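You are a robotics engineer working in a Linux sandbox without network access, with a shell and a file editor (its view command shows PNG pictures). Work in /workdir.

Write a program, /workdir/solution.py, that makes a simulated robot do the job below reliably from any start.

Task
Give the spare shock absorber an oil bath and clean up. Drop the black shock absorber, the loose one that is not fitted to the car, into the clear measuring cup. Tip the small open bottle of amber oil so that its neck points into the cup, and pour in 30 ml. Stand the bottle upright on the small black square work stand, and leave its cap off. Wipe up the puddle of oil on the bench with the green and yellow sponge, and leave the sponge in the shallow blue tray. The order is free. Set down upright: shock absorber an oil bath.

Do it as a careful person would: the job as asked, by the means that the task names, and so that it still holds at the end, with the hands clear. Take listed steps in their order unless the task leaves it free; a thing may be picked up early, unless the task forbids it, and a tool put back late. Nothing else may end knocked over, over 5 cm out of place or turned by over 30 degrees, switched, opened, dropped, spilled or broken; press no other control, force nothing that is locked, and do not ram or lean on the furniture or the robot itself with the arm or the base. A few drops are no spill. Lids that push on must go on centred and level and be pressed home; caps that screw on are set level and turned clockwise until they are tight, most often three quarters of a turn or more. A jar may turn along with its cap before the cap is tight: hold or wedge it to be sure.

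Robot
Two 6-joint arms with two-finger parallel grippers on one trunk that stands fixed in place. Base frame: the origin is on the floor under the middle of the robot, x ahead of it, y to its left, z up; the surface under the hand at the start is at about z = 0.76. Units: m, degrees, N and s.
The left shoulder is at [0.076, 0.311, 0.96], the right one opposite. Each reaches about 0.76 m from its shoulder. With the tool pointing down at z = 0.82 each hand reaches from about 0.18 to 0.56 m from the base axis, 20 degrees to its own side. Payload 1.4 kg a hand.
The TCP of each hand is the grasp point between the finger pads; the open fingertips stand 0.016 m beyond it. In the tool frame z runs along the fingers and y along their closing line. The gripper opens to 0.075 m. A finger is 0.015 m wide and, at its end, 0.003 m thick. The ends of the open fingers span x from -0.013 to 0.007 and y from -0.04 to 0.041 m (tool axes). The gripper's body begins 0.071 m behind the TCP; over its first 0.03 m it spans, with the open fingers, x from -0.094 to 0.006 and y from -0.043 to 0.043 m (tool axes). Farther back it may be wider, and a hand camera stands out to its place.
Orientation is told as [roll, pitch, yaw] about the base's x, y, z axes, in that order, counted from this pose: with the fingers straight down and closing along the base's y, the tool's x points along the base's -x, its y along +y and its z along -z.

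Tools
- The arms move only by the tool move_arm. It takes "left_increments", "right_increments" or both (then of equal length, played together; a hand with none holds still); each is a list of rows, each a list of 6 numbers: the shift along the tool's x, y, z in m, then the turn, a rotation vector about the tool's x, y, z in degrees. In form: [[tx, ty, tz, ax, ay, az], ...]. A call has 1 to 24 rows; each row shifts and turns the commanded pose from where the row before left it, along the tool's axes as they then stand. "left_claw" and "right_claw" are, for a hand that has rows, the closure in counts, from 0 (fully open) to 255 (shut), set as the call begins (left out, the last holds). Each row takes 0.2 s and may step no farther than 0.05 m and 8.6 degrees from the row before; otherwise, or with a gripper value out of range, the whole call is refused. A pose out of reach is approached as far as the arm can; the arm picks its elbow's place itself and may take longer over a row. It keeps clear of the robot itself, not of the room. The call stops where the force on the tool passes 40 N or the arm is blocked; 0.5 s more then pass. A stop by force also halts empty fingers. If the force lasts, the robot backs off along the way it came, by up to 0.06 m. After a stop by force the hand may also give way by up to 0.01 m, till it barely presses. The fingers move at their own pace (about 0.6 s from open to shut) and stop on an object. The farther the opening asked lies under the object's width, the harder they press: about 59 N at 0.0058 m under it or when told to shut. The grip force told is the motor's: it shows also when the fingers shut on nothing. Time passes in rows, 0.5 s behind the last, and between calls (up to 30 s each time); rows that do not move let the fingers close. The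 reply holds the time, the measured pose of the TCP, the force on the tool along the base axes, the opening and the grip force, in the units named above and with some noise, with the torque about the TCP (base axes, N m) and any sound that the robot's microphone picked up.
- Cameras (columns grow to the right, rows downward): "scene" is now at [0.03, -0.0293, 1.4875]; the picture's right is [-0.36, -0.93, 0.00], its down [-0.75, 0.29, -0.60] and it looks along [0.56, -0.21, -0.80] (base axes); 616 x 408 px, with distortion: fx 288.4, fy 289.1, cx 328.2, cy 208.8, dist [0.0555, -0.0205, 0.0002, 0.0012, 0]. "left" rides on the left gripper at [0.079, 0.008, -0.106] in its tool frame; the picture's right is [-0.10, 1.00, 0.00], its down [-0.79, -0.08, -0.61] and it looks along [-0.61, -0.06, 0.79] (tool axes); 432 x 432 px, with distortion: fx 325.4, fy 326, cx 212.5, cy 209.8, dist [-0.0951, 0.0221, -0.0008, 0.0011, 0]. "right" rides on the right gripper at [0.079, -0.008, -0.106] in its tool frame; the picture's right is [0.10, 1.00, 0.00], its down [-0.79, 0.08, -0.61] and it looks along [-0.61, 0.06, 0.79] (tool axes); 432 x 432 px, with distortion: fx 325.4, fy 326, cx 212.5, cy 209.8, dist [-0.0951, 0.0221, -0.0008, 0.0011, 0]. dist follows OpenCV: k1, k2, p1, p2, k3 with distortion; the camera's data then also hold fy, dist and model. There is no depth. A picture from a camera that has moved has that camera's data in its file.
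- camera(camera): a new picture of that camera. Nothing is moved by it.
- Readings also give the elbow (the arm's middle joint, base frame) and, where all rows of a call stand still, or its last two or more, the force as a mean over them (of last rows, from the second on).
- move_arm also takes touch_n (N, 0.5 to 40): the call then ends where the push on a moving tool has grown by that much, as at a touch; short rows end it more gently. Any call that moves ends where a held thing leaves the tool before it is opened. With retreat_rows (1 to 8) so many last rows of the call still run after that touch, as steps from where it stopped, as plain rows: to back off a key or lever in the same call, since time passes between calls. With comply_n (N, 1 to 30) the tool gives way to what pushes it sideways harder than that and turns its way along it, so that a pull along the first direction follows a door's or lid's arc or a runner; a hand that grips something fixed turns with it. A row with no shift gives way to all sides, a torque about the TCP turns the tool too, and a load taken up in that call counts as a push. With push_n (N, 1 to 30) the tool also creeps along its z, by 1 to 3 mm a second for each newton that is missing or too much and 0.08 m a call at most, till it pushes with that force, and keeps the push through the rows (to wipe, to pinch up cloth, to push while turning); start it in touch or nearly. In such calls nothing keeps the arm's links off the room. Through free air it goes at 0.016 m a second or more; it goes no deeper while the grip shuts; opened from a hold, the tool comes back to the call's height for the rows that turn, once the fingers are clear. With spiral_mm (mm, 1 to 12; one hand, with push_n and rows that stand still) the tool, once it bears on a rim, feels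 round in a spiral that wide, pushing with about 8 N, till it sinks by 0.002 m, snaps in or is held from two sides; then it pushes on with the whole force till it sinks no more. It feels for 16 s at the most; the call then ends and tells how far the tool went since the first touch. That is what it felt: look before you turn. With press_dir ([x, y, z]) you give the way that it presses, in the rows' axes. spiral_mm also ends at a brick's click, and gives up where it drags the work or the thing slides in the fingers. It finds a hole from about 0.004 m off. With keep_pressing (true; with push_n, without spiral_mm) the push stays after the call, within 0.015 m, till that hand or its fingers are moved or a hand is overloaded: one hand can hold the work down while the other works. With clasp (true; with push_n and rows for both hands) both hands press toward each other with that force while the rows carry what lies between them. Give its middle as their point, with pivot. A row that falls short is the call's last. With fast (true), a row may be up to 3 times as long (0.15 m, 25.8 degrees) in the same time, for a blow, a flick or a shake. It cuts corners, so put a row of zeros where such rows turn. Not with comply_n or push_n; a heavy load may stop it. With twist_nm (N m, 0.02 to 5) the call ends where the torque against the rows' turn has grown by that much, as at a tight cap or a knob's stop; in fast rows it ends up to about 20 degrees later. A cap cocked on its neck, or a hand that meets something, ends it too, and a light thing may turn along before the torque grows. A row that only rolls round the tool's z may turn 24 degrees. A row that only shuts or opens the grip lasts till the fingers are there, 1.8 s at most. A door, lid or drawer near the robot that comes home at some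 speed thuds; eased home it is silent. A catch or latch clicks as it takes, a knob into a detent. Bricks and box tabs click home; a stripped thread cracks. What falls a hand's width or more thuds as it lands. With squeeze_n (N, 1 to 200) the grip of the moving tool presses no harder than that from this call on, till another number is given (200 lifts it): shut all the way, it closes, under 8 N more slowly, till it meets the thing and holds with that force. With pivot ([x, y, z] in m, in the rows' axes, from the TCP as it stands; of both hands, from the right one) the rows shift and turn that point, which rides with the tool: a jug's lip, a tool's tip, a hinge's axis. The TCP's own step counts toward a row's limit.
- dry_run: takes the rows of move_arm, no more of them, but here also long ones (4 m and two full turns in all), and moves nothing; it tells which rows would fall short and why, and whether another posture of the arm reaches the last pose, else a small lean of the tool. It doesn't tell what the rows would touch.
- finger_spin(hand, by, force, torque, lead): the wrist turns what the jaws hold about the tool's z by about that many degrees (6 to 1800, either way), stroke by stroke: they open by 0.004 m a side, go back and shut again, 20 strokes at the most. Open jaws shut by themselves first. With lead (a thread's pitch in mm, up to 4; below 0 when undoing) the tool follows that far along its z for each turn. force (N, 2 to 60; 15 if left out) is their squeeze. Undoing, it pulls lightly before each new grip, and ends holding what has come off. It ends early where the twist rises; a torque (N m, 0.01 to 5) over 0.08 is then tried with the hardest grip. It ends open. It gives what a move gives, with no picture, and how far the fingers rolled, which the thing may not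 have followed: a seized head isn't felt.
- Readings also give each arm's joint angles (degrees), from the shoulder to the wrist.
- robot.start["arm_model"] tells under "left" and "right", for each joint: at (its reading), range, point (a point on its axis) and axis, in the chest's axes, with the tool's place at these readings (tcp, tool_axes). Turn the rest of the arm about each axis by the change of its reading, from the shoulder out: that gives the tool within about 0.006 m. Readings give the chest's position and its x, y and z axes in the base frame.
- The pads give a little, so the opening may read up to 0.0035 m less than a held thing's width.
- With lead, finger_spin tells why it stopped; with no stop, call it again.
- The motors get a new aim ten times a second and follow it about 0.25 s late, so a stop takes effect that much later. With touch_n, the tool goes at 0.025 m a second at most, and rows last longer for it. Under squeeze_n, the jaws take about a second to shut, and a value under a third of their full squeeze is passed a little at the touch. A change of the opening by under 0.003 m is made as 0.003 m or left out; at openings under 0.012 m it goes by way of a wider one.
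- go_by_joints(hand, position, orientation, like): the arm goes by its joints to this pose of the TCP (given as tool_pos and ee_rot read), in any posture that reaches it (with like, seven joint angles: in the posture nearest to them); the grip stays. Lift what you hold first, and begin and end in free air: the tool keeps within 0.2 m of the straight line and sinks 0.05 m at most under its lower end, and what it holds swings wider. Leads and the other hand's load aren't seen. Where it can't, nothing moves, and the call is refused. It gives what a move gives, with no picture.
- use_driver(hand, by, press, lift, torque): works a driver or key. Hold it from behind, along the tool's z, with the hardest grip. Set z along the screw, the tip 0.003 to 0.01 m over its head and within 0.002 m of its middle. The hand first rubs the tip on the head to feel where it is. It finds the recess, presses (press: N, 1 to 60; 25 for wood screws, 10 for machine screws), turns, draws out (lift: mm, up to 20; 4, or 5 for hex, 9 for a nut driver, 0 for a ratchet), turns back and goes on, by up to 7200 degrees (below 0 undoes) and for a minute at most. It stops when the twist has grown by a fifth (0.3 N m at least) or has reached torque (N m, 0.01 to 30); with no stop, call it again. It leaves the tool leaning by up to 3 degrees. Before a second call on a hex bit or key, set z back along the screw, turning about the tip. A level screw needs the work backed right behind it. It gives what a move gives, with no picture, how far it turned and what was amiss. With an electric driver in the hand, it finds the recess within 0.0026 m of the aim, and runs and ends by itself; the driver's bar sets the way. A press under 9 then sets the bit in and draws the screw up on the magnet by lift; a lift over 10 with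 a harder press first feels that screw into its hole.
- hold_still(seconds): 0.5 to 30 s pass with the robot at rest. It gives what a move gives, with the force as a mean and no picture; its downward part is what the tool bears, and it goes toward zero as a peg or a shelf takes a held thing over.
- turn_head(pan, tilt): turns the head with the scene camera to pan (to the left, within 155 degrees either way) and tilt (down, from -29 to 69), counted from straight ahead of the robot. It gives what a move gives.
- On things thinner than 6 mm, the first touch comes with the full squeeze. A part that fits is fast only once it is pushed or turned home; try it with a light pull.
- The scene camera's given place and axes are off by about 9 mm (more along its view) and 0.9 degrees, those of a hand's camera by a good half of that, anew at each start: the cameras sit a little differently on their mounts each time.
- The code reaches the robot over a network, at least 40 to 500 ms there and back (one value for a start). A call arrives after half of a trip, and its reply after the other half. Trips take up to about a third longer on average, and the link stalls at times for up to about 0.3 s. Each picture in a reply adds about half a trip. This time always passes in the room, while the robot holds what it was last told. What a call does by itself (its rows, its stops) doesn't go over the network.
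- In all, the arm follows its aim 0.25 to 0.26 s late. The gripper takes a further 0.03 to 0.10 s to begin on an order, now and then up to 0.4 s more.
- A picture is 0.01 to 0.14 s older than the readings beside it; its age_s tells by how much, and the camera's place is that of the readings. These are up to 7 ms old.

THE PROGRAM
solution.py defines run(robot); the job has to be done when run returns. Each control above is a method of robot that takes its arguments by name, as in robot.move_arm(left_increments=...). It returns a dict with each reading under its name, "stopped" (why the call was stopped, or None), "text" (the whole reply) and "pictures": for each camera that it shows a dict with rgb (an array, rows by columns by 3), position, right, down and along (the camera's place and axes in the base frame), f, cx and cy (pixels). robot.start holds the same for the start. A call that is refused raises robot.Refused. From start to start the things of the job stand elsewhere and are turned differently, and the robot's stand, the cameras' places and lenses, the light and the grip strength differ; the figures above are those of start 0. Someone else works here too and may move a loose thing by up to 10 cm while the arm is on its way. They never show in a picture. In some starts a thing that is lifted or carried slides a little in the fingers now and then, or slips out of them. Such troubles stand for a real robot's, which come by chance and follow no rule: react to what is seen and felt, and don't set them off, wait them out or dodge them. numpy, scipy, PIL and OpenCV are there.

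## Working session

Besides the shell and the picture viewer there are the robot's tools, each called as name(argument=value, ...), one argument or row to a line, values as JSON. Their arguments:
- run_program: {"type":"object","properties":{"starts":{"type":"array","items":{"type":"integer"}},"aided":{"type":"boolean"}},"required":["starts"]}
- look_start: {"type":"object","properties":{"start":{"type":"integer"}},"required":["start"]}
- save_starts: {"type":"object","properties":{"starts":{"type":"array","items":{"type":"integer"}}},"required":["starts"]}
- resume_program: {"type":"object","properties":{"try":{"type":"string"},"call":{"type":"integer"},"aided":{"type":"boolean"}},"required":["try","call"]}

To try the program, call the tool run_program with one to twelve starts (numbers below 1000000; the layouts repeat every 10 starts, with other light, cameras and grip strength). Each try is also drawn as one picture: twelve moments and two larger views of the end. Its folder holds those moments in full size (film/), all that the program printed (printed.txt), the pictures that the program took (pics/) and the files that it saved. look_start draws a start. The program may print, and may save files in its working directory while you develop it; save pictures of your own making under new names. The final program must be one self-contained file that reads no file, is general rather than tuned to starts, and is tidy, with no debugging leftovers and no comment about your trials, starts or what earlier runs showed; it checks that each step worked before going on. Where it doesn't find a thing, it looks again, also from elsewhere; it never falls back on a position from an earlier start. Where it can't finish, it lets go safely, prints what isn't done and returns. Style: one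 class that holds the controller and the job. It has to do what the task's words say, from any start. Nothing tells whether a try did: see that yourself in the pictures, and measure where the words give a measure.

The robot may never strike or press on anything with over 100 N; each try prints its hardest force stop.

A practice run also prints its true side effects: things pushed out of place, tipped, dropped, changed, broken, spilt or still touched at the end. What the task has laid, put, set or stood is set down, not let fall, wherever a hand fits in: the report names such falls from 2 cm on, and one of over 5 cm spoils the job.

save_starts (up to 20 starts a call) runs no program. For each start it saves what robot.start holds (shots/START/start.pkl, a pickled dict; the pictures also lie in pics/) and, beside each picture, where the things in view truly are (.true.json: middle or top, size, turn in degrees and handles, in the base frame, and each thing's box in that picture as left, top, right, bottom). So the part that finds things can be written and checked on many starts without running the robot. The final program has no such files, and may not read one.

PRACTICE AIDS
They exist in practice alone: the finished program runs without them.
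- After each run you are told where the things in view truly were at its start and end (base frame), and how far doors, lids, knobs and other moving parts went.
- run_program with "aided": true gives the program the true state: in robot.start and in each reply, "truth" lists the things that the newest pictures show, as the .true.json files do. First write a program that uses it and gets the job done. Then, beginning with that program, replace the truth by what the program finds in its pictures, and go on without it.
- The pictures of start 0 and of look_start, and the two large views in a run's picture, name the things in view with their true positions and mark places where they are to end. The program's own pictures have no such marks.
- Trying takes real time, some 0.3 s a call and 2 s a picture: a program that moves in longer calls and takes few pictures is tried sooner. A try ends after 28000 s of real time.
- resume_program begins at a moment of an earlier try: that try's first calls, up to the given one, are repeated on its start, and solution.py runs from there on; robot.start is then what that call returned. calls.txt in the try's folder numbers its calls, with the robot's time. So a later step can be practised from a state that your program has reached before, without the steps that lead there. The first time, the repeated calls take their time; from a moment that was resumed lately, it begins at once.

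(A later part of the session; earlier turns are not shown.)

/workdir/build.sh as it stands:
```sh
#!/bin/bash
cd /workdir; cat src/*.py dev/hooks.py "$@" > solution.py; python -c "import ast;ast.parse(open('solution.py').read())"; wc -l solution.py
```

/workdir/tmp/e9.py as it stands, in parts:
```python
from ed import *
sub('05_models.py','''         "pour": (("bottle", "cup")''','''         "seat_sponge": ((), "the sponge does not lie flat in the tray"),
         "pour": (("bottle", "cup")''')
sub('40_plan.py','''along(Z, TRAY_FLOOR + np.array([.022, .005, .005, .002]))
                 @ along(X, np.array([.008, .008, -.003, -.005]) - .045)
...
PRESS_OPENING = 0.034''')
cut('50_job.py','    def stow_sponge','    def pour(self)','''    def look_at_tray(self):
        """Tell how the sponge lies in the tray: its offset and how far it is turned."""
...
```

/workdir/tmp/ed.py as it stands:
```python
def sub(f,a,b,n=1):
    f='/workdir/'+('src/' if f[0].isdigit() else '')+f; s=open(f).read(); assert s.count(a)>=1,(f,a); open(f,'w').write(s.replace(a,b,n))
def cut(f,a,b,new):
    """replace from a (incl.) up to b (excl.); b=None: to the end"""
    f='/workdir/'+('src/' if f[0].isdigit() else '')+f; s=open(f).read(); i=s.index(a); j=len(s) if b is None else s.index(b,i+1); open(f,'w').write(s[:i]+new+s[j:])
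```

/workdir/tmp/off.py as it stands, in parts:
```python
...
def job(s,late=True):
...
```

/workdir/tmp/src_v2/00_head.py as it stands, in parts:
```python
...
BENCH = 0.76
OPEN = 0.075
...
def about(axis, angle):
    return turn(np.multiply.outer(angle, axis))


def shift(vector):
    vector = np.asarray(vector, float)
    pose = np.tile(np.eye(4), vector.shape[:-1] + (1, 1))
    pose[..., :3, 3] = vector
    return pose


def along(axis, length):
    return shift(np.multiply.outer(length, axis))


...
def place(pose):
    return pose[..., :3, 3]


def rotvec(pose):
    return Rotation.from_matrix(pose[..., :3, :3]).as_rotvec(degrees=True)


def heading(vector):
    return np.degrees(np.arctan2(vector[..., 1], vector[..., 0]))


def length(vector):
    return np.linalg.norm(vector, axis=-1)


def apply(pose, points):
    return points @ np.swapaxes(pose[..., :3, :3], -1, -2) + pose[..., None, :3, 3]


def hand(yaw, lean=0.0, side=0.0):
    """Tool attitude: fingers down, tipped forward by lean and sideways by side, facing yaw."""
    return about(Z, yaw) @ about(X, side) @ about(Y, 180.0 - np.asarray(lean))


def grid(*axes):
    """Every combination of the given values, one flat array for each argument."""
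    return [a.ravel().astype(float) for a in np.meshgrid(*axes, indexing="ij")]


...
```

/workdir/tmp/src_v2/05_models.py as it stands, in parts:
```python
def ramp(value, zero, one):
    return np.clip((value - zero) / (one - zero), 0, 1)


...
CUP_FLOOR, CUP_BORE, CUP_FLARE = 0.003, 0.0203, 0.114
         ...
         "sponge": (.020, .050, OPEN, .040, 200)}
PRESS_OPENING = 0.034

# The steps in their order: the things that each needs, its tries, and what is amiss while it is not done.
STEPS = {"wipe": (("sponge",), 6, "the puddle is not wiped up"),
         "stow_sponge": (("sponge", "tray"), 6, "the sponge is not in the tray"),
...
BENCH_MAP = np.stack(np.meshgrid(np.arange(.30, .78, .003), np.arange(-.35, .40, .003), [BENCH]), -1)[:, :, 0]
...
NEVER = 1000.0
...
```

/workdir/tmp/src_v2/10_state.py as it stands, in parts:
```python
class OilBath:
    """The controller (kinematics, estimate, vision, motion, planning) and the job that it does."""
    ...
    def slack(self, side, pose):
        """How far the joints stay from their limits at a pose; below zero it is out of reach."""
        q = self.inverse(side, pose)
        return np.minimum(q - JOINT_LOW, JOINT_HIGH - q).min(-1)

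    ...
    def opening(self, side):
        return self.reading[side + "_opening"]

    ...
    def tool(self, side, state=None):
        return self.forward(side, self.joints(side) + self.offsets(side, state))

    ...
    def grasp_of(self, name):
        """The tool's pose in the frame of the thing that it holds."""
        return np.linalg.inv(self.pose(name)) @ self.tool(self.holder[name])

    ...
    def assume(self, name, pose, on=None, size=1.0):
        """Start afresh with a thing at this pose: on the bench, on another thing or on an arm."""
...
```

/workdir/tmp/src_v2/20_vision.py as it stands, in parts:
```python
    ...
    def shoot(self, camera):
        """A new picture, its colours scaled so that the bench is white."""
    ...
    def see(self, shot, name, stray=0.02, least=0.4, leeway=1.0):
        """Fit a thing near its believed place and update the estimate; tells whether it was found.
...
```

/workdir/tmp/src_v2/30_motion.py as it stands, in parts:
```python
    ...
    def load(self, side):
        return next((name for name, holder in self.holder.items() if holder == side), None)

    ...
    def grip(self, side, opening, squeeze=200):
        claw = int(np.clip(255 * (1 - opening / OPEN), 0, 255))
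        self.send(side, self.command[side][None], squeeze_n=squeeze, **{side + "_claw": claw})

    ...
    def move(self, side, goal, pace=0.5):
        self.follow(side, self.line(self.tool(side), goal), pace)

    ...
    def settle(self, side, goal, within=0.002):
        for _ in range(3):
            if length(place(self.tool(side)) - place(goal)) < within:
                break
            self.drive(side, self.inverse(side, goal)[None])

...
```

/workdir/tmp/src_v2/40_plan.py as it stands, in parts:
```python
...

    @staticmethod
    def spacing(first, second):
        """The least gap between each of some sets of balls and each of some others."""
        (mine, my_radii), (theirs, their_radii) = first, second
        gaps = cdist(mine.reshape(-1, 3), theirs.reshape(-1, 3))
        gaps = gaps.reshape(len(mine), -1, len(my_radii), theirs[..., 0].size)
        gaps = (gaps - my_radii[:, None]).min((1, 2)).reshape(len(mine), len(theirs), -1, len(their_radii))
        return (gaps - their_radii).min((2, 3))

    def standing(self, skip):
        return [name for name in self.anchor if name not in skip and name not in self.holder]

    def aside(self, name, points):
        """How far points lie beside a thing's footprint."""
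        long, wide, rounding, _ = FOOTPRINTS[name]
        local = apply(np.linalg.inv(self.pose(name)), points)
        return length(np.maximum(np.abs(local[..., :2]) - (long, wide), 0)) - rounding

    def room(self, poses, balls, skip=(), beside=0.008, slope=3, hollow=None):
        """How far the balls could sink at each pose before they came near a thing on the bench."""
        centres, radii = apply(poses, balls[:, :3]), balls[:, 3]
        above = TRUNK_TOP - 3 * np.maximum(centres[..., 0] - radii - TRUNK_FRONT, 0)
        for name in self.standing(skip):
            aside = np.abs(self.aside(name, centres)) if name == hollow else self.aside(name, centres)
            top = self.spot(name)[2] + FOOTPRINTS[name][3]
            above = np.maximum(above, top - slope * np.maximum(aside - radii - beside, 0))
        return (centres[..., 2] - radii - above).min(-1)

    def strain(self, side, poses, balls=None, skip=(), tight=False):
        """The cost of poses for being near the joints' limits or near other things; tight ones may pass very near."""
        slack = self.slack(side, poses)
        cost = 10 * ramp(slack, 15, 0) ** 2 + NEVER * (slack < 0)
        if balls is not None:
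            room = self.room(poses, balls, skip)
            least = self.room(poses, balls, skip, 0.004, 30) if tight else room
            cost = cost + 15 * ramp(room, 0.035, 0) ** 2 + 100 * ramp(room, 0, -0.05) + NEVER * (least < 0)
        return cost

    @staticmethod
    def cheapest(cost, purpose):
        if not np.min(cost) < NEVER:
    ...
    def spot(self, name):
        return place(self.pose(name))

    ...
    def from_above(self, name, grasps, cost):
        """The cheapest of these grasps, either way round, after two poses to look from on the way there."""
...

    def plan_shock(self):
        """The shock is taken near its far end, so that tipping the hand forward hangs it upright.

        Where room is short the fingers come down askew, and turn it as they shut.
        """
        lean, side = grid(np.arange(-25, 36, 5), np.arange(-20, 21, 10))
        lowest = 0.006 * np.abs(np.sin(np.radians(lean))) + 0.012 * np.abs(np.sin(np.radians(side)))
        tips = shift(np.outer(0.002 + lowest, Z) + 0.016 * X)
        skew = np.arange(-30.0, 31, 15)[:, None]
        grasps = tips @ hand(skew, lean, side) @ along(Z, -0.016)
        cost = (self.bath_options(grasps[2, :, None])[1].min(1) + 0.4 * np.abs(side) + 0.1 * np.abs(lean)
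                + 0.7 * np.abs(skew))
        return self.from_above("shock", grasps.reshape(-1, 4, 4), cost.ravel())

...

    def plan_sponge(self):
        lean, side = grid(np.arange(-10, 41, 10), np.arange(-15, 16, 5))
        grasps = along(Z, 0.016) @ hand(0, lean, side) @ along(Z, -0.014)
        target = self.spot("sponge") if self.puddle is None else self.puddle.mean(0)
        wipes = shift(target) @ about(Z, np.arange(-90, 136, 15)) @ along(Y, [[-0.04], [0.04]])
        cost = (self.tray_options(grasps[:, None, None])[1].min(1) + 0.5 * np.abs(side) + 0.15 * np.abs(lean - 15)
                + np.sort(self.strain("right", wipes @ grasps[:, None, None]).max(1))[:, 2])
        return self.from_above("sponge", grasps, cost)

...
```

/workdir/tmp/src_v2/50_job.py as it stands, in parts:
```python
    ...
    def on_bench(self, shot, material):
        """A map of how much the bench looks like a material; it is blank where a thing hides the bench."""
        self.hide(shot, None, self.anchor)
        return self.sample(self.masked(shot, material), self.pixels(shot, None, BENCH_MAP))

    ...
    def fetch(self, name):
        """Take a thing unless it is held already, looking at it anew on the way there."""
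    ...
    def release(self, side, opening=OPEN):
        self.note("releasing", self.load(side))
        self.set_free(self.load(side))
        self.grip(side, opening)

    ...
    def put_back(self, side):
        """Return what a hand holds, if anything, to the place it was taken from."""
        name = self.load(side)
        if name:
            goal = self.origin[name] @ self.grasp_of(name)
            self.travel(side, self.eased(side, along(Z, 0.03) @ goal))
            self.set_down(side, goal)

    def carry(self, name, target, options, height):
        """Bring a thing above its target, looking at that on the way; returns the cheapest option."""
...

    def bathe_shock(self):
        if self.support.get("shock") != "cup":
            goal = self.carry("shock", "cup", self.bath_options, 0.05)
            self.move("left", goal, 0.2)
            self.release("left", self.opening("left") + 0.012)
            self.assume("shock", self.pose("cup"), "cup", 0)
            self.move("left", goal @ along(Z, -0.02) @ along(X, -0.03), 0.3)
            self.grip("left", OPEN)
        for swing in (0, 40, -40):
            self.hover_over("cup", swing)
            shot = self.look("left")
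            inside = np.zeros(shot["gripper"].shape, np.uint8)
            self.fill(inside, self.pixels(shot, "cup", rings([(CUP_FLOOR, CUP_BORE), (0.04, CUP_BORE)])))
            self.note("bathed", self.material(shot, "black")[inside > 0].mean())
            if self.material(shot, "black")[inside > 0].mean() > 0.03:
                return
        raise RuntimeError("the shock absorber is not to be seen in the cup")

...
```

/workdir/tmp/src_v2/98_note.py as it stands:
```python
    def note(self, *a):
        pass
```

```bash
cd /workdir; cat > tmp/e1.py <<'EOF'
from ed import *
cut('40_plan.py','    def plan_shock(self):','    def plan_sponge(self):','''    @staticmethod
    def pinch(lean, side=0.0, skew=0.0):
        """The tool's pose in the frame of the lying shock when the fingertips take it near its far end."""
        lowest = 0.006 * np.abs(np.sin(np.radians(lean))) + 0.012 * np.abs(np.sin(np.radians(side)))
        return along(Z, 0.002 + lowest) @ along(X, 0.016) @ hand(skew, lean, side) @ along(Z, -0.016)

    def plan_shock(self):
        """The shock is taken with the fingers slanted back, so that tipping the hand forward hangs it upright.

        Where room is short the fingers come down askew, and turn it as they shut.
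        """
        lean, side = grid(np.arange(SLANT, 36, 5), np.arange(-20, 21, 10))
        skew = np.arange(-30.0, 31, 15)[:, None]
        grasps = self.pinch(lean, side, skew)
        cost = (np.minimum(self.bath_options(grasps[2, :, None])[1].min(1), 14) + 0.4 * np.abs(side)
                + 0.05 * np.abs(lean) + 10 * (lean > SLANT + 5) + 0.7 * np.abs(skew))
        return self.from_above("shock", grasps.reshape(-1, 4, 4), cost.ravel())

    def rest_options(self, grasp):
        """Poses of the held shock on bare bench in which it can be taken with slanted fingers, and their costs."""
        apart = length(BENCH_MAP - place(self.origin["shock"]))
        bare = (self.on_bench(self.shots["scene"], "bench") > 0.5) | (apart < 0.045)
        free = (ndimage.distance_transform_edt(np.pad(bare, 1))[1:-1, 1:-1] * 0.003 > 0.05) & (apart < 0.15)
        spots = BENCH_MAP[::6, ::6][free[::6, ::6]]
        rests = (shift(spots)[:, None] @ about(Z, np.arange(-180, 180, 15))).reshape(-1, 4, 4)
        laying, taking = (self.strain("left", rests @ pose, self.balls(OPEN), ["shock"])
                          + self.strain("left", rests @ pose @ along(Z, -0.06))
                          for pose in (grasp, np.array([about(Z, 0.0), about(Z, 180.0)])[:, None] @ self.pinch(SLANT)))
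        near = np.min([self.aside(name, place(rests)) for name in self.standing([])], 0)
        moved = np.linalg.inv(self.origin["shock"]) @ rests
        return rests, (laying + taking.min(0) + 20 * ramp(near, 0.08, 0.04) + NEVER * (near < 0.04)
                       + 20 * length(place(moved)) + 0.01 * length(rotvec(moved)))

    def bath_options(self, grasp):
        """Tool poses that stand the held shock in the cup with its top near the far wall, and their costs."""
        azimuth, tilt = grid(np.arange(-120, 121, 15), [8, 14, 20, 28, 36])
        poses = (shift(self.spot("cup") + Z * (CUP_FLOOR + 0.008)) @ about(Z, azimuth)
                 @ along(X, 0.012 - 0.0385 * np.sin(np.radians(tilt))) @ about(Y, tilt - 90)
                 @ shift([0.0225, 0, -0.008]) @ grasp)
        balls = self.balls(0.022)
        lowest = (apply(poses, balls[:, :3])[..., 2] - balls[:, 3]).min(-1) - BENCH
        room = self.room(poses, balls, self.standing(["cup"]), 0.0045, 12, hollow="cup")
        lift = np.maximum(np.maximum(0.003 - room, 0.022 - lowest), 0)
        poses = along(Z, lift) @ poses
        cost = (self.strain("left", poses, balls, ["shock", "cup"]) + self.strain("left", along(Z, 0.07) @ poses)
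                + 700 * lift + 0.6 * (tilt - 8) + 6 * ramp(lowest + lift, 0.035, 0.022))
        return poses, cost

''')
sub('05_models.py','PRESS_OPENING = 0.034\n','PRESS_OPENING = 0.034\n# The lean of the fingers on the lying shock that lets the hand stand it on the floor of the cup.\nSLANT = -30.0\n')
cut('50_job.py','    def bathe_shock(self):','        for swing in (0, 40, -40):','''    def fetch_shock(self):
        """Where the shock cannot be taken with slanted fingers, it is first laid down where it can."""
        self.fetch("shock")
        grasp = self.grasp_of("shock")
        if np.degrees(np.arcsin(grasp[0, 2])) > SLANT + 13:
            rests, cost = self.rest_options(grasp)
            self.note("rest", place(rests[cost.argmin()]), heading(rests[cost.argmin(), :3, 0]), cost.min())
            if cost.min(initial=NEVER) < NEVER:
                self.origin["shock"] = rests[cost.argmin()]
                self.put_back("left")
                self.fetch("shock")

    def stand_shock(self):
        """Its ends are round, so the shock is stood close to the cup's wall and leans on that."""
        goal = self.carry("shock", "cup", self.bath_options, 0.065)
        believed = self.spot("cup")
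        self.move("left", along(Z, 0.025) @ goal, 0.2)
        self.see(self.shoot("left"), "cup", 0.005, 0.3, leeway=0.01)
        goal = shift(self.spot("cup") - believed) @ goal
        self.settle("left", along(Z, 0.010) @ goal)
        self.move("left", along(Z, -0.001) @ goal, 0.12)
        self.release("left", self.opening("left") + 0.008)
        self.assume("shock", self.pose("cup"), "cup", 0)
        self.move("left", goal @ along(Z, -0.05), 0.2)
        self.grip("left", OPEN)

    def bathe_shock(self):
        if self.support.get("shock") != "cup":
            self.fetch_shock()
            self.stand_shock()
''')
EOF
cd tmp; python3 e1.py; cat > f2.py <<'EOF'
from off import *
import time
for s in range(10):
    j=job(s); st=j.reading
    class R:
        def camera(self,camera): return st
    j.robot=R(); j.shoot('scene')
    def take():
        w=j.plan_shock(); T=j.pose('shock')@w[-1]; P=j.pose('shock')
        P=P@about(Z,heading(T[:3,1])-heading(P[:3,1])); return P,np.linalg.inv(P)@T,j.slack('left',T)
    def bath(g):
        p,c=j.bath_options(g); i=c.argmin(); sh=np.linalg.inv(j.pose('cup'))@p[i]@np.linalg.inv(g)
        return 'tau %.0f az %.0f z %.0f c %.1f'%(np.degrees(np.arccos(abs(sh[2,0]))),heading(sh[:3,0]),1000*(sh@along(Z,.008))[2,3],c[i])
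    P,g,sl=take(); o=f'{s} lean {np.degrees(np.arcsin(g[0,2])):.0f} side {np.degrees(np.arcsin(g[1,2])):.0f} slack {sl:.0f} '+bath(g)
    if np.degrees(np.arcsin(g[0,2]))>SLANT+13:
        j.origin['shock']=P; j.shots['scene']['materials']['bench']=np.ones((408,616),np.float32); j.holder['shock']='left'; j.anchor['shock']=np.linalg.inv(g)
        t=time.time(); r,c=j.rest_options(g); i=c.argmin(); o+=f' -> rest {place(r[i])[:2]} yaw {heading(r[i,:3,0]):.0f} from {place(P)[:2]} {heading(P[:3,0]):.0f} c {c[i]:.1f} {time.time()-t:.1f}s'
        j.assume('shock',r[i]); P,g,sl=take(); o+=f'\n     lean {np.degrees(np.arcsin(g[0,2])):.0f} slack {sl:.0f} '+bath(g)
    print(o)
EOF
python3 f2.py
```

```text
0 lean -25 side -9 slack 18 tau 8 az -137 z 33 c 2.9
1 lean 10 side -0 slack 25 tau 36 az -175 z 50 c 37.7 -> rest [0.552 0.28 ] yaw -75 from [0.545 0.268] 31 c 1.4 0.1s
     lean -30 slack 28 tau 8 az -175 z 33 c 0.0
2 lean 20 side -0 slack 57 tau 36 az -60 z 76 c 55.4 -> rest [0.498 0.172] yaw 45 from [0.506 0.197] -7 c 1.0 0.1s
     lean -30 slack 16 tau 8 az -75 z 33 c 0.0
3 lean -30 side 0 slack 4 tau 8 az 78 z 33 c 0.0
4 lean -30 side 0 slack 7 tau 8 az 79 z 46 c 8.7
5 lean -30 side 0 slack 14 tau 8 az 173 z 33 c 0.0
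6 lean 10 side -0 slack 37 tau 36 az -137 z 50 c 37.7 -> rest [0.462 0.082] yaw 45 from [0.466 0.08 ] -9 c 0.6 0.1s
     lean -30 slack 30 tau 8 az -137 z 33 c 0.0
7 lean -30 side 0 slack 35 tau 8 az 32 z 33 c 0.0
8 lean -30 side 0 slack 46 tau 8 az -1 z 33 c 0.0
9 lean 5 side 0 slack 39 tau 36 az -162 z 39 c 29.0 -> rest [0.426 0.1  ] yaw 30 from [0.436 0.103] -36 c 0.9 0.1s
     lean -30 slack 15 tau 8 az -162 z 33 c 0.0
```

```bash
cd /workdir/tmp; cat > e2.py <<'EOF'
from ed import *
cut('40_plan.py','        lean, side = grid(np.arange(SLANT, 36, 5)','    def rest_options','''        lean, side, skew = grid(np.arange(SLANT, 36, 5), np.arange(-20, 21, 10), np.arange(-30, 31, 15))
        cost = np.interp(lean, [SLANT, SLANT + 5, SLANT + 15, 5, 35], [0, 1.5, 7, 7, 10])
        return self.from_above("shock", self.pinch(lean, side, skew), cost + 0.4 * np.abs(side) + 0.7 * np.abs(skew))

''')
EOF
python3 e2.py; sed -i 's/heading(sh\[:3,0\]),1000/heading((p[i]@np.linalg.inv(g))[:3,0]),1000/' f2.py; python3 f2.py
```

```text
0 lean -20 side 0 slack 15 tau 14 az -90 z 33 c 5.9
1 lean 10 side -0 slack 25 tau 36 az -90 z 50 c 37.7 -> rest [0.552 0.28 ] yaw -75 from [0.545 0.268] 31 c 1.4 0.1s
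     lean -30 slack 28 tau 8 az -90 z 33 c 0.0
2 lean 15 side -0 slack 48 tau 36 az -75 z 63 c 46.6 -> rest [0.48 0.19] yaw 45 from [0.506 0.197] -7 c 1.1 0.1s
     lean -30 slack 15 tau 8 az -75 z 33 c 0.0
3 lean -30 side 0 slack 4 tau 8 az -90 z 33 c 0.0
4 lean 15 side -0 slack 53 tau 36 az -75 z 63 c 46.6 -> rest [0.462 0.172] yaw 45 from [0.467 0.166] 20 c 0.4 0.1s
     lean -30 slack 20 tau 8 az -75 z 33 c 0.0
5 lean -30 side 0 slack 14 tau 8 az -60 z 33 c 0.0
6 lean 10 side -0 slack 37 tau 36 az -75 z 50 c 37.7 -> rest [0.462 0.082] yaw 45 from [0.466 0.08 ] -9 c 0.6 0.1s
     lean -30 slack 30 tau 8 az -75 z 33 c 0.0
7 lean -30 side 0 slack 35 tau 8 az -90 z 33 c 0.0
8 lean -30 side 0 slack 46 tau 8 az -75 z 33 c 0.0
9 lean 5 side 0 slack 39 tau 36 az -90 z 39 c 29.0 -> rest [0.426 0.1  ] yaw 30 from [0.436 0.103] -36 c 0.9 0.1s
     lean -30 slack 15 tau 8 az -90 z 33 c 0.0
```

```bash
cd /workdir/tmp; cat > e3.py <<'EOF'
from ed import *
sub('40_plan.py','        cost = np.interp(lean, [SLANT, SLANT + 5, SLANT + 15, 5, 35], [0, 1.5, 7, 7, 10])\n','        cost = np.where(lean > SLANT + 5, 6 + 0.1 * np.abs(lean), 0.3 * (lean - SLANT))\n')
sub('40_plan.py','''6 * ramp(lowest + lift, 0.035, 0.022))''','''6 * ramp(lowest + lift, 0.035, 0.022)
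                + 0.02 * np.abs(azimuth - heading(self.spot("cup") - self.shoulder["left"])))''')
sub('50_job.py','SLANT + 13','SLANT + 11')
EOF
python3 e3.py; python3 f2.py; cd ..; ./build.sh
```

```text
0 lean -25 side -9 slack 18 tau 8 az -15 z 33 c 3.0
1 lean 10 side -0 slack 25 tau 36 az -15 z 50 c 37.7 -> rest [0.552 0.28 ] yaw -75 from [0.545 0.268] 31 c 1.4 0.1s
     lean -30 slack 28 tau 8 az -15 z 33 c 0.0
2 lean 15 side -0 slack 48 tau 36 az 0 z 63 c 46.6 -> rest [0.48 0.19] yaw 45 from [0.506 0.197] -7 c 1.1 0.1s
     lean -30 slack 15 tau 8 az 0 z 33 c 0.1
3 lean -30 side 0 slack 4 tau 8 az -15 z 33 c 0.1
4 lean 15 side -0 slack 53 tau 36 az -15 z 63 c 46.6 -> rest [0.462 0.172] yaw 45 from [0.467 0.166] 20 c 0.4 0.2s
     lean -30 slack 20 tau 8 az -15 z 33 c 0.0
5 lean -30 side 0 slack 14 tau 8 az 0 z 33 c 0.0
6 lean 10 side -0 slack 37 tau 36 az -15 z 50 c 37.7 -> rest [0.462 0.082] yaw 45 from [0.466 0.08 ] -9 c 0.6 0.1s
     lean -30 slack 30 tau 8 az -15 z 33 c 0.0
7 lean -30 side 0 slack 35 tau 8 az -15 z 33 c 0.1
8 lean -30 side 0 slack 46 tau 8 az -0 z 33 c 0.1
9 lean 5 side 0 slack 39 tau 36 az -15 z 39 c 29.0 -> rest [0.426 0.1  ] yaw 30 from [0.436 0.103] -36 c 0.9 0.1s
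     lean -30 slack 15 tau 8 az -15 z 33 c 0.0
1529 solution.py
```

run_program(
  starts=[160,162,163,166],
  aided=true,
)

```text
start 160: the program ran to its end; ended at 250 s after 148 calls; force stops 0; side effects: none; picture: runs/029_start160/film.png
truly, at the start (base frame, m): shock absorber middle [0.368, 0.114, 0.768], turned 28.0 degrees; measuring cup middle [0.504, 0.145, 0.79], turned 62.0 degrees; shock oil bottle middle [0.584, -0.058, 0.814], turned -125.0 degrees; car work stand top [0.62, 0.1, 0.81], turned 180.0 degrees; sponge middle [0.422, -0.133, 0.776]; parts tray middle [0.564, -0.188, 0.77], turned 76.0 degrees
truly, at the end (base frame, m): shock absorber middle [0.51, 0.142, 0.793], turned 173.0 degrees; measuring cup middle [0.503, 0.146, 0.79], turned 62.0 degrees; shock oil bottle middle [0.617, 0.097, 0.864], turned -96.0 degrees; car work stand top [0.62, 0.1, 0.81], turned 180.0 degrees; sponge middle [0.565, -0.195, 0.78]; parts tray middle [0.563, -0.195, 0.77], turned 77.0 degrees
truly, parts that move: front left car wheel turns from 0 (shut) to 360 (open) degrees: -0 at the start, -0 to -0 on the way, -0 at the end; front suspension arm turns from 0 (shut) to 6 (open) degrees: -0 at the start, -0 to -0 on the way, -0 at the end; front suspension arm turns from 0 (shut) to 6 (open) degrees: -0 at the start, -0 to -0 on the way, -0 at the end; front right car wheel turns from 0 (shut) to 360 (open) degrees: -0 at the start, -0 to -0 on the way, -0 at the end; left steering hub turns from -18 (shut) to 18 (open) degrees: -0 at the start, -0 to -0 on the way, -0 at the end; charger mode dial turns from 0 (shut) to 120 (open) degrees: 0 at the start, 0 to 0 on the way, 0 at the end; charger start key slides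 from 0 (shut) to 2 (open) mm: -0 at the start, -0 to -0 on the way, -0 at the end; right steering hub turns from -18 (shut) to 18 (open) degrees: -0 at the start, -0 to -0 on the way, -0 at the end
The cup was last measured at 30.0 ml of oil.

start 162: the program ran to its end; ended at 315 s after 167 calls; force stops 0; side effects: none; picture: runs/029_start162/film.png
truly, at the start (base frame, m): shock absorber middle [0.506, 0.197, 0.768], turned -7.0 degrees; measuring cup middle [0.558, 0.275, 0.79], turned 0.0 degrees; shock oil bottle middle [0.575, -0.028, 0.814], turned 178.0 degrees; car work stand top [0.67, 0.1, 0.81], turned 180.0 degrees; sponge middle [0.421, -0.134, 0.776]; parts tray middle [0.549, -0.167, 0.77], turned -51.0 degrees; battery pack middle [0.705, -0.17, 0.771], turned -94.0 degrees; battery pack middle [0.775, -0.16, 0.771], turned -87.0 degrees; electric motor middle [0.805, -0.32, 0.787], turned -90.0 degrees; electric motor middle [0.805, -0.38, 0.787], turned -90.0 degrees; oil bottle cap middle [0.71, -0.02, 0.768], turned -90.0 degrees
truly, at the end (base frame, m): shock absorber middle [0.57, 0.275, 0.794], turned 19.0 degrees; measuring cup middle [0.559, 0.275, 0.79], turned 0.0 degrees; shock oil bottle middle [0.666, 0.098, 0.864], turned -166.0 degrees; car work stand top [0.67, 0.1, 0.81], turned 180.0 degrees; sponge middle [0.547, -0.16, 0.78]; parts tray middle [0.546, -0.161, 0.77], turned -52.0 degrees
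truly, parts that move: front left car wheel turns from 0 (shut) to 360 (open) degrees: -0 at the start, -0 to -0 on the way, -0 at the end; front suspension arm turns from 0 (shut) to 6 (open) degrees: -0 at the start, -0 to -0 on the way, -0 at the end; front suspension arm turns from 0 (shut) to 6 (open) degrees: -0 at the start, -0 to -0 on the way, -0 at the end; front right car wheel turns from 0 (shut) to 360 (open) degrees: -0 at the start, -0 to -0 on the way, -0 at the end; right steering hub turns from -18 (shut) to 18 (open) degrees: -0 at the start, -0 to -0 on the way, -0 at the end; left steering hub turns from -18 (shut) to 18 (open) degrees: -0 at the start, -0 to -0 on the way, -0 at the end; motor shaft turns from 0 (shut) to 360 (open) degrees: 0 at the start, 0 to 0 on the way, 0 at the end; charger mode dial turns from 0 (shut) to 120 (open) degrees: 0 at the start, 0 to 0 on the way, 0 at the end
The cup was last measured at 29.8 ml of oil.

start 163: the program ran to its end; ended at 250 s after 145 calls; force stops 0; side effects: none; picture: runs/029_start163/film.png
truly, at the start (base frame, m): shock absorber middle [0.381, 0.145, 0.768], turned 108.0 degrees; measuring cup middle [0.497, 0.216, 0.79], turned -168.0 degrees; shock oil bottle middle [0.521, 0.111, 0.814], turned -24.0 degrees; car work stand top [0.62, 0.1, 0.81], turned 180.0 degrees; sponge middle [0.428, -0.181, 0.776]; parts tray middle [0.555, -0.15, 0.77], turned -167.0 degrees; battery pack middle [0.655, -0.17, 0.771], turned -94.0 degrees; solder reel middle [0.665, -0.506, 0.772], turned -90.0 degrees; electric motor middle [0.755, -0.32, 0.787], turned -90.0 degrees; battery pack middle [0.725, -0.16, 0.771], turned -87.0 degrees; electric motor middle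 [0.755, -0.38, 0.787], turned -90.0 degrees; oil bottle cap middle [0.66, -0.02, 0.768], turned -90.0 degrees; car work stand middle [0.62, 0.1, 0.785], turned -90.0 degrees; charger mode dial middle [0.831, -0.235, 0.81], turned to 0.0 degrees (shut 0.0, open 120.0); soldering iron middle [0.75, -0.538, 0.794], turned -90.0 degrees
truly, at the end (base frame, m): shock absorber middle [0.51, 0.213, 0.794], turned 18.0 degrees; measuring cup middle [0.498, 0.216, 0.79], turned -168.0 degrees; shock oil bottle middle [0.618, 0.102, 0.864], turned -65.0 degrees; car work stand top [0.62, 0.1, 0.81], turned -180.0 degrees; sponge middle [0.548, -0.149, 0.781]; parts tray middle [0.548, -0.15, 0.77], turned -168.0 degrees
truly, parts that move: charger mode dial turns from 0 (shut) to 120 (open) degrees: 0 at the start, 0 to 0 on the way, 0 at the end; front left car wheel turns from 0 (shut) to 360 (open) degrees: -0 at the start, -0 to -0 on the way, -0 at the end; front suspension arm turns from 0 (shut) to 6 (open) degrees: -0 at the start, -0 to -0 on the way, -0 at the end; left steering hub turns from -18 (shut) to 18 (open) degrees: -0 at the start, -0 to -0 on the way, -0 at the end; front suspension arm turns from 0 (shut) to 6 (open) degrees: -0 at the start, -0 to -0 on the way, -0 at the end; front right car wheel turns from 0 (shut) to 360 (open) degrees: -0 at the start, -0 to -0 on the way, -0 at the end; right steering hub turns from -18 (shut) to 18 (open) degrees: -0 at the start, -0 to -0 on the way, -0 at the end; kitchen scale tare button slides from 0 (shut) to 2 (open) mm: -0 at the start, -0 to -0 on the way, -0 at the end
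The cup was last measured at 30.1 ml of oil.

start 166: the program ran to its end; ended at 349 s after 166 calls; force stops 0; side effects: none; picture: runs/029_start166/film.png
truly, at the start (base frame, m): shock absorber middle [0.466, 0.08, 0.768], turned -9.0 degrees; measuring cup middle [0.569, 0.163, 0.79], turned 62.0 degrees; shock oil bottle middle [0.652, -0.041, 0.814], turned 143.0 degrees; car work stand top [0.72, 0.05, 0.81], turned 180.0 degrees; sponge middle [0.482, -0.202, 0.776]; parts tray middle [0.653, -0.199, 0.77], turned 38.0 degrees
truly, at the end (base frame, m): shock absorber middle [0.572, 0.153, 0.793], turned 50.0 degrees; measuring cup middle [0.57, 0.163, 0.79], turned 62.0 degrees; shock oil bottle middle [0.714, 0.05, 0.864], turned 163.0 degrees; car work stand top [0.72, 0.05, 0.81], turned 180.0 degrees; sponge middle [0.645, -0.206, 0.78]; parts tray middle [0.644, -0.205, 0.77], turned 40.0 degrees
truly, parts that move: front left car wheel turns from 0 (shut) to 360 (open) degrees: -0 at the start, -0 to -0 on the way, -0 at the end; front suspension arm turns from 0 (shut) to 6 (open) degrees: -0 at the start, -0 to -0 on the way, -0 at the end; front suspension arm turns from 0 (shut) to 6 (open) degrees: -0 at the start, -0 to -0 on the way, -0 at the end; right steering hub turns from -18 (shut) to 18 (open) degrees: -0 at the start, -0 to -0 on the way, -0 at the end; front right car wheel turns from 0 (shut) to 360 (open) degrees: -0 at the start, -0 to -0 on the way, -0 at the end; kitchen scale tare button slides from 0 (shut) to 2 (open) mm: -0 at the start, -0 to -0 on the way, -0 at the end; left steering hub turns from -18 (shut) to 18 (open) degrees: -0 at the start, -0 to -0 on the way, -0 at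 the end; charger mode dial turns from 0 (shut) to 120 (open) degrees: 0 at the start, 0 to 0 on the way, 0 at the end
The cup was last measured at 30.3 ml of oil.
```

```bash
cd /workdir; cat > tmp/shk.py <<'EOF'
"""shk.py RUNPREFIX... : shock centre (mm, from the cup's foot) before release, after, at the end; cup nudge"""
import pickle,sys,glob,numpy as np
np.set_printoptions(precision=1,suppress=True)
for pre in sys.argv[1:]:
  for d in sorted(glob.glob(f'/workdir/runs/{pre}*')):
    try: L=pickle.load(open(d+'/log.pkl','rb'))
    except Exception: continue
    seq=[e for e in L['log'] if e[0]=='sent' and e[1]=='left']
    held=[i for i,e in enumerate(seq) if e[4]=='shock']
    if not held: continue
    out=[]; k=held[-1]
    for e in (seq[k],seq[min(k+1,len(seq)-1)],seq[-1]):
        s,c=e[5]['shock absorber'],e[5]['measuring cup']
        out.append('%s t%s top%.0f'%((1000*(np.array(s['centre'])-c['centre']+[0,0,.03])).round().astype(int),s.get('tilt'),1000*(s['foot_top_z'][1]-.76)))
    c0=np.array(seq[max(k-5,0)][5]['measuring cup']['centre'])
    nud=max(1000*np.linalg.norm(np.array(e[5]['measuring cup']['centre'])-c0) for e in seq[k-5:]); ct=max(e[5]['measuring cup']['tilt'] for e in seq[k-5:])
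    print(d.split('/')[-1],' | '.join(out),'cup nudge %.0f tilt %d'%(nud,ct),'regrasps',open(d+'/out.txt').read().count('  rest '))
EOF
python3 tmp/shk.py 029; for s in 160 166; do sed -n '/== bathe_shock/,$p' runs/029_start$s/out.txt | cut -c1-150 | grep -v "  left ok" | head -60; done
python3 - <<'EOF'
import cv2,numpy as np,glob
t=[]
for s in (160,162,163,166):
    f=sorted(glob.glob(f'/workdir/runs/029_start{s}/pics/*_left.png'))
    t.append(np.vstack([cv2.resize(cv2.imread(p)[20:300,76:356],None,fx=1.3,fy=1.3,interpolation=cv2.INTER_CUBIC) for p in f[-2:]]))
cv2.imwrite('/workdir/tmp/a.png',np.hstack(t))
EOF
```

```text
029_start160 [ 3 -1 34] t79 top67 | [ 8 -4 32] t70 top65 | [ 7 -4 33] t69 top64 cup nudge 1 tilt 1 regrasps 0
029_start162 [ 9  1 45] t74 top78 | [11  0 34] t71 top66 | [11  0 34] t71 top66 cup nudge 1 tilt 0 regrasps 1
029_start163 [ 9 -2 47] t75 top79 | [12 -3 34] t75 top67 | [12 -3 34] t75 top67 cup nudge 1 tilt 0 regrasps 0
029_start166 [10 -2 35] t84 top67 | [12 -4 34] t80 top66 | [  2 -10  33] t96 top65 cup nudge 3 tilt 0 regrasps 1
== bathe_shock 196.4
#44 left t=203.7
     left NO q0.38 s0.02 
     shock ok q0.76 s0.06 u6.76 e(5 -1 0) y-7
#45 left t=207.2
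     left NO q0.40 s0.04 
     shock ok q0.70 s0.01 u1.66 e(6 -1 0) y-8
  grasping shock e(6 -1 0) y-8 [0.368, 0.114, 0.768] 0 tool [0.3539 0.1008 0.7813] open 0.0398 [-1.3, 2.5, 3.1]
#46 left t=216.0
     shock ok q0.53 s2.02 u6.02 e(5 -1 -5)
#47 left t=222.9
     shock NO q0.30 s4.85 e(12 2 -4)
     cup ok q0.58 s0.80 u3.39 e(7 1 0)
#48 left t=228.2
     shock NO q0.23 s0.23 e(11 0 -2)
     cup ok q0.69 s0.73 u0.72 e(7 1 0)
#49 left t=230.8
     cup ok q0.64 s0.24 u1.22 e(7 1 0)
  releasing shock e(10 -1 -1) [0.507, 0.144, 0.794] 79 tool [0.5051 0.1484 0.8171] open 0.0144 [-0.9, 0.9, 2.3]
#50 left t=242.7
  bathed 0.233
== regroup 242.7
#51 scene t=249.6
== put_back left 249.6
== park left 249.6
== put_back right 249.6
== park right 249.6
end 249.6 [ 0.8416 -0.2276  0.7101 -1.5581 -1.4304  1.8266] [-0.3891 -0.2126  0.1459 -1.9079  0.987  -0.2713]
== bathe_shock 247.2
#40 left t=252.3
     shock ok q0.70 s0.24 u15.16 e(-0 6 0) y-8
     cup ok q0.96 s0.76 u2.22 e(3 8 0)
#41 left t=257.3
     shock ok q0.72 s0.82 u1.06 e(1 8 0) y-8
     cup ok q0.94 s0.61 u0.50 e(3 8 0)
  grasping shock e(1 8 0) y-8 [0.466, 0.08, 0.768] 0 tool [0.4816 0.0817 0.78  ] open 0.04 [1.5, -1.2, -1.6]
#42 left t=269.6
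     shock ok q0.81 s0.25 u2.55 e(-0 7 0)
     cup ok q0.94 s0.25 u0.98 e(3 9 0)
  rest [0.48  0.028 0.76 ] 45.0 2.4837
  releasing shock e(2 6 -1) [0.477, 0.023, 0.769] 4 tool [0.4921 0.0417 0.7801] open 0.0152 [-3.2, 1.4, 3.4]
#43 left t=292.8
     shock ok q0.78 s0.02 u0.37 e(1 3 0) y-9
#44 left t=297.4
     shock ok q0.76 s0.02 u4.66 e(3 5 0) y-8
  grasping shock e(3 5 0) y-8 [0.477, 0.022, 0.768] 0 tool [0.4612 0.0105 0.7785] open 0.04 [-0.4, -3.5, 0.9]
#45 left t=307.2
     shock ok q0.56 s0.04 u0.37 e(3 6 1)
#46 left t=313.7
     shock ok q0.56 s0.04 u0.54 e(3 11 -1)
     cup ok q0.79 s0.37 u1.97 e(3 9 0)
#47 left t=319.4
     shock ok q0.55 s0.01 u0.03 e(3 8 -1)
     cup NO q0.49 s0.11 e(3 9 0)
#48 left t=322.7
     cup ok q0.57 s1.35 u1.82 e(3 9 0)
  releasing shock e(2 8 -2) [0.581, 0.161, 0.795] 84 tool [0.5748 0.171  0.8195] open 0.0151 [-2.3, 1.1, 2.6]
#49 left t=339.4
  bathed 0.1485
== regroup 339.4
#50 scene t=347.9
== put_back left 347.9
== park left 347.9
== put_back right 347.9
== park right 347.9
end 347.9 [ 1.2254  0.0714  0.1723  0.4532  0.2811 -1.9901] [ 0.9023 -0.0827  0.3528 -3.2208  0.0288 -1.5937]
```

View /workdir/tmp/a.png

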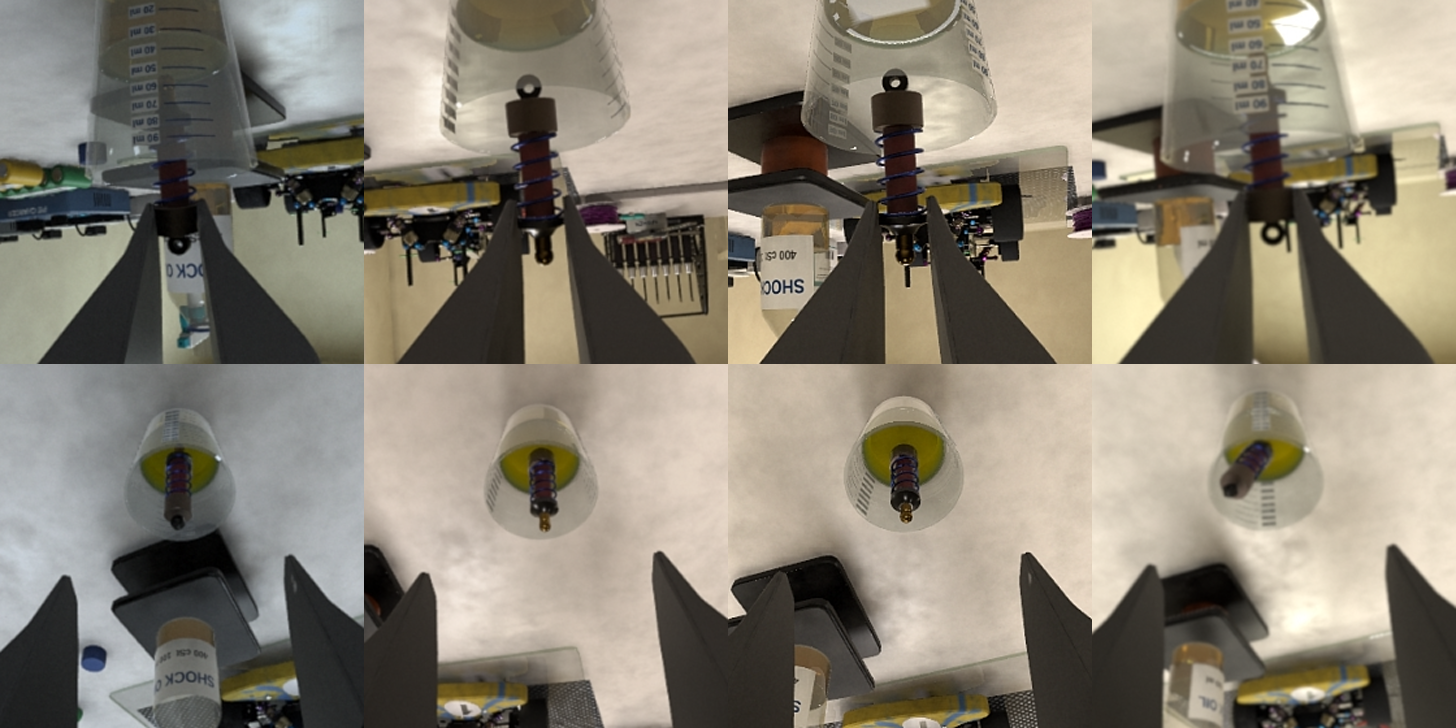

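```bash
cd /workdir/tmp; cat > f3.py <<'EOF'
from off import *
for d in sys.argv[1:]:
    L=pickle.load(open(f'/workdir/runs/{d}/log.pkl','rb'))
    j=OilBath(types.SimpleNamespace(start=L['start'])); j.note=lambda *a:None
    sn=[e for e in L['log'] if e[0]=='shoot' and 'shock' in e[2]['holder']][-1][2]
    for k in('state','cov','anchor','holder','reading','posture','support'): setattr(j,k,sn[k])
    g=j.grasp_of('shock'); p,c=j.bath_options(g)
    o=f"{d} tip in shock {1000*place(g@along(Z,.016))} lean {np.degrees(np.arcsin(g[0,2])):.0f} side {np.degrees(np.arcsin(g[1,2])):.0f}"
    for i in np.argsort(c)[:1]:
        sh=shift(-j.spot('cup'))@p[i]@np.linalg.inv(g); o+=' | tau %.0f centre %s c %.1f'%(np.degrees(np.arccos(abs(sh[2,0]))),(1000*place(sh@along(Z,.008))).round(),c[i])
    print(o)
    if len(sys.argv)<4:
        seq=[e for e in L['log'] if e[0]=='sent' and e[1]=='left']; k=[i for i,e in enumerate(seq) if e[4]=='shock'][-1]
        for e in seq[k-5:]: print('   ',e[3]['t'],e[5]['measuring cup']['centre'],e[5]['measuring cup']['tilt'],e[5]['shock absorber']['centre'],e[5]['shock absorber']['tilt'],e[3]['left_tool_pos'],e[3]['left_opening'])
EOF
python3 f3.py 029_start160 029_start162 029_start163 029_start166; python3 f3.py 029_start166
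```

```text
029_start160 tip in shock [14.825 -0.367 12.066] lean -21 side -8 | tau 14 centre [ 8. -2. 34.] c 4.8
029_start162 tip in shock [13.519 -0.178  1.395] lean -34 side -0 | tau 8 centre [10. -0. 48.] c 10.6
029_start163 tip in shock [14.499 -0.217  1.473] lean -37 side -1 | tau 8 centre [ 9. -3. 48.] c 10.1
029_start166 tip in shock [17.107 -0.091  5.547] lean -28 side 0 | tau 8 centre [ 9. -3. 33.] c 0.0
029_start166 tip in shock [17.107 -0.091  5.547] lean -28 side 0 | tau 8 centre [ 9. -3. 33.] c 0.0
    319.4 [0.569, 0.163, 0.79] 0 [0.58, 0.161, 0.861] 84 [0.5748, 0.1612, 0.889] 0.0151
    322.7 [0.569, 0.163, 0.79] 0 [0.577, 0.161, 0.817] 83 [0.5722, 0.1627, 0.845] 0.0151
    324.8 [0.569, 0.163, 0.79] 0 [0.578, 0.16, 0.8] 83 [0.5731, 0.1605, 0.8275] 0.0151
    326.2 [0.569, 0.163, 0.79] 0 [0.578, 0.16, 0.799] 84 [0.5731, 0.1608, 0.8283] 0.0151
    327.5 [0.569, 0.163, 0.79] 0 [0.579, 0.162, 0.802] 84 [0.5742, 0.1622, 0.8311] 0.0151
    329.5 [0.571, 0.163, 0.79] 0 [0.581, 0.161, 0.795] 84 [0.5753, 0.1605, 0.8224] 0.0151
    330.8 [0.572, 0.163, 0.79] 0 [0.584, 0.159, 0.794] 80 [0.5754, 0.1607, 0.8224] 0.0231
    333.8 [0.57, 0.163, 0.79] 0 [0.572, 0.153, 0.793] 96 [0.5343, 0.1719, 0.8494] 0.0231
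    335.8 [0.57, 0.163, 0.79] 0 [0.572, 0.153, 0.793] 96 [0.5342, 0.1715, 0.8491] 0.0746
    339.4 [0.57, 0.163, 0.79] 0 [0.572, 0.153, 0.793] 96 [0.541, 0.173, 0.9164] 0.0746
    342.3 [0.57, 0.163, 0.79] 0 [0.572, 0.153, 0.793] 96 [0.5412, 0.173, 0.9748] 0.0746
    346.5 [0.57, 0.163, 0.79] 0 [0.572, 0.153, 0.793] 96 [0.2543, 0.4973, 1.0341] 0.0746
```

```bash
cd /workdir/tmp; cat > f4.py <<'EOF'
from off import *
for pre in sys.argv[1:]:
  for d in sorted(glob.glob(f'/workdir/runs/{pre}*')):
    try: L=pickle.load(open(d+'/log.pkl','rb'))
    except Exception: continue
    j=OilBath(types.SimpleNamespace(start=L['start'])); j.note=lambda *a:None
    log=L['log']; ia=[i for i,e in enumerate(log) if e[0]=='assume' and e[1]=='shock' and e[3]=='left']
    if not ia: continue
    shots=[e[2] for e in log[ia[-1]:] if e[0]=='shoot']
    first=shots[0]; after=[s for s in shots if 'shock' in s['holder']][-1]
    last=[e for e in log[ia[-1]:] if e[0]=='sent' and e[4]=='shock'][-1]
    r=[]
    for sn in (first,after):
        for k in('state','cov','anchor','holder','reading','posture','support'): setattr(j,k,sn[k])
        g=j.grasp_of('shock'); j.state=after['state']; j.reading=last[3]
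        T=j.tool('left')@np.linalg.inv(g); t=last[5]['shock absorber']; 
        ec=j.spot('cup')+.03*Z-last[5]['measuring cup']['centre']
        e=about(Z,-heading(j.tool('left')[:3,2]))[:3,:3]@(place(T@along(Z,.008))-t['centre']-ec)
        r.append('dtilt %3.0f e %s'%(np.degrees(np.arccos(T[2,2]))-t['tilt'],np.array2string((1000*e).round().astype(int),formatter={'int':lambda x:'%3d'%x})))
    print(d.split('/')[-1],'rigid',r[0],'| fitted',r[1])
EOF
python3 f4.py 024 025 026 029
```

```text
024_start102 rigid dtilt  -3 e [ -3   1   0] | fitted dtilt   2 e [ -4   2  -2]
024_start111 rigid dtilt  -1 e [ -2   1  -2] | fitted dtilt   3 e [ -2   1  -2]
024_start112 rigid dtilt   0 e [  1  -1  -3] | fitted dtilt   5 e [  1  -1  -2]
024_start113 rigid dtilt  -0 e [  2  -2  -1] | fitted dtilt  -0 e [  2  -2  -1]
024_start114 rigid dtilt  -9 e [ -2   1  -2] | fitted dtilt  -3 e [ -3   1  -4]
024_start122 rigid dtilt   1 e [ -1  -1  -1] | fitted dtilt   5 e [ -3   0  -3]
025_start130 rigid dtilt   1 e [ -1   1  -1] | fitted dtilt   1 e [ -1   1  -1]
025_start131 rigid dtilt  -0 e [  1   1   1] | fitted dtilt   3 e [  1   2  -2]
025_start132 rigid dtilt   0 e [  2  -1  -4] | fitted dtilt   5 e [  0  -1  -3]
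025_start133 rigid dtilt  -1 e [  2  -3  -2] | fitted dtilt   0 e [  2  -3  -1]
025_start134 rigid dtilt  -2 e [  0   2  -2] | fitted dtilt  -0 e [  2   2  -2]
025_start135 rigid dtilt  -0 e [ -3   0  -3] | fitted dtilt   2 e [ -3   0  -1]
025_start136 rigid dtilt  -0 e [  0   1  -3] | fitted dtilt  -2 e [ -1   1  -3]
025_start137 rigid dtilt -35 e [-10  -1   5] | fitted dtilt -20 e [ -9   1  12]
025_start138 rigid dtilt  -3 e [  1  -3  -2] | fitted dtilt   5 e [ -1  -3  -2]
025_start139 rigid dtilt  -0 e [  1  -2  -5] | fitted dtilt   4 e [  5  -2  -2]
026_start135 rigid dtilt -12 e [  3  -3  -3] | fitted dtilt -10 e [  5  -3  -3]
026_start141 rigid dtilt   1 e [  1  -3   0] | fitted dtilt   5 e [  0  -3  -1]
026_start143 rigid dtilt  -0 e [  4   1   1] | fitted dtilt   2 e [  1   1   0]
026_start144 rigid dtilt  -0 e [ -3   0   0] | fitted dtilt   0 e [ -1   0  -1]
026_start145 rigid dtilt  -2 e [  2   2   0] | fitted dtilt  -2 e [  1   2   1]
026_start146 rigid dtilt   0 e [  1   0  -3] | fitted dtilt   5 e [ -2   0  -2]
026_start75 rigid dtilt -11 e [  0  -2  -1] | fitted dtilt  -6 e [  0  -1  -2]
029_start160 rigid dtilt   1 e [ -1  -2  -2] | fitted dtilt  -3 e [  4  -1  -2]
029_start162 rigid dtilt  -1 e [  0  -1  -2] | fitted dtilt   8 e [ -1  -1  -1]
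029_start163 rigid dtilt  -1 e [  0   0  -3] | fitted dtilt   6 e [ -2   1  -2]
029_start166 rigid dtilt  -0 e [  2  -1  -1] | fitted dtilt  -2 e [  2  -1  -2]
```

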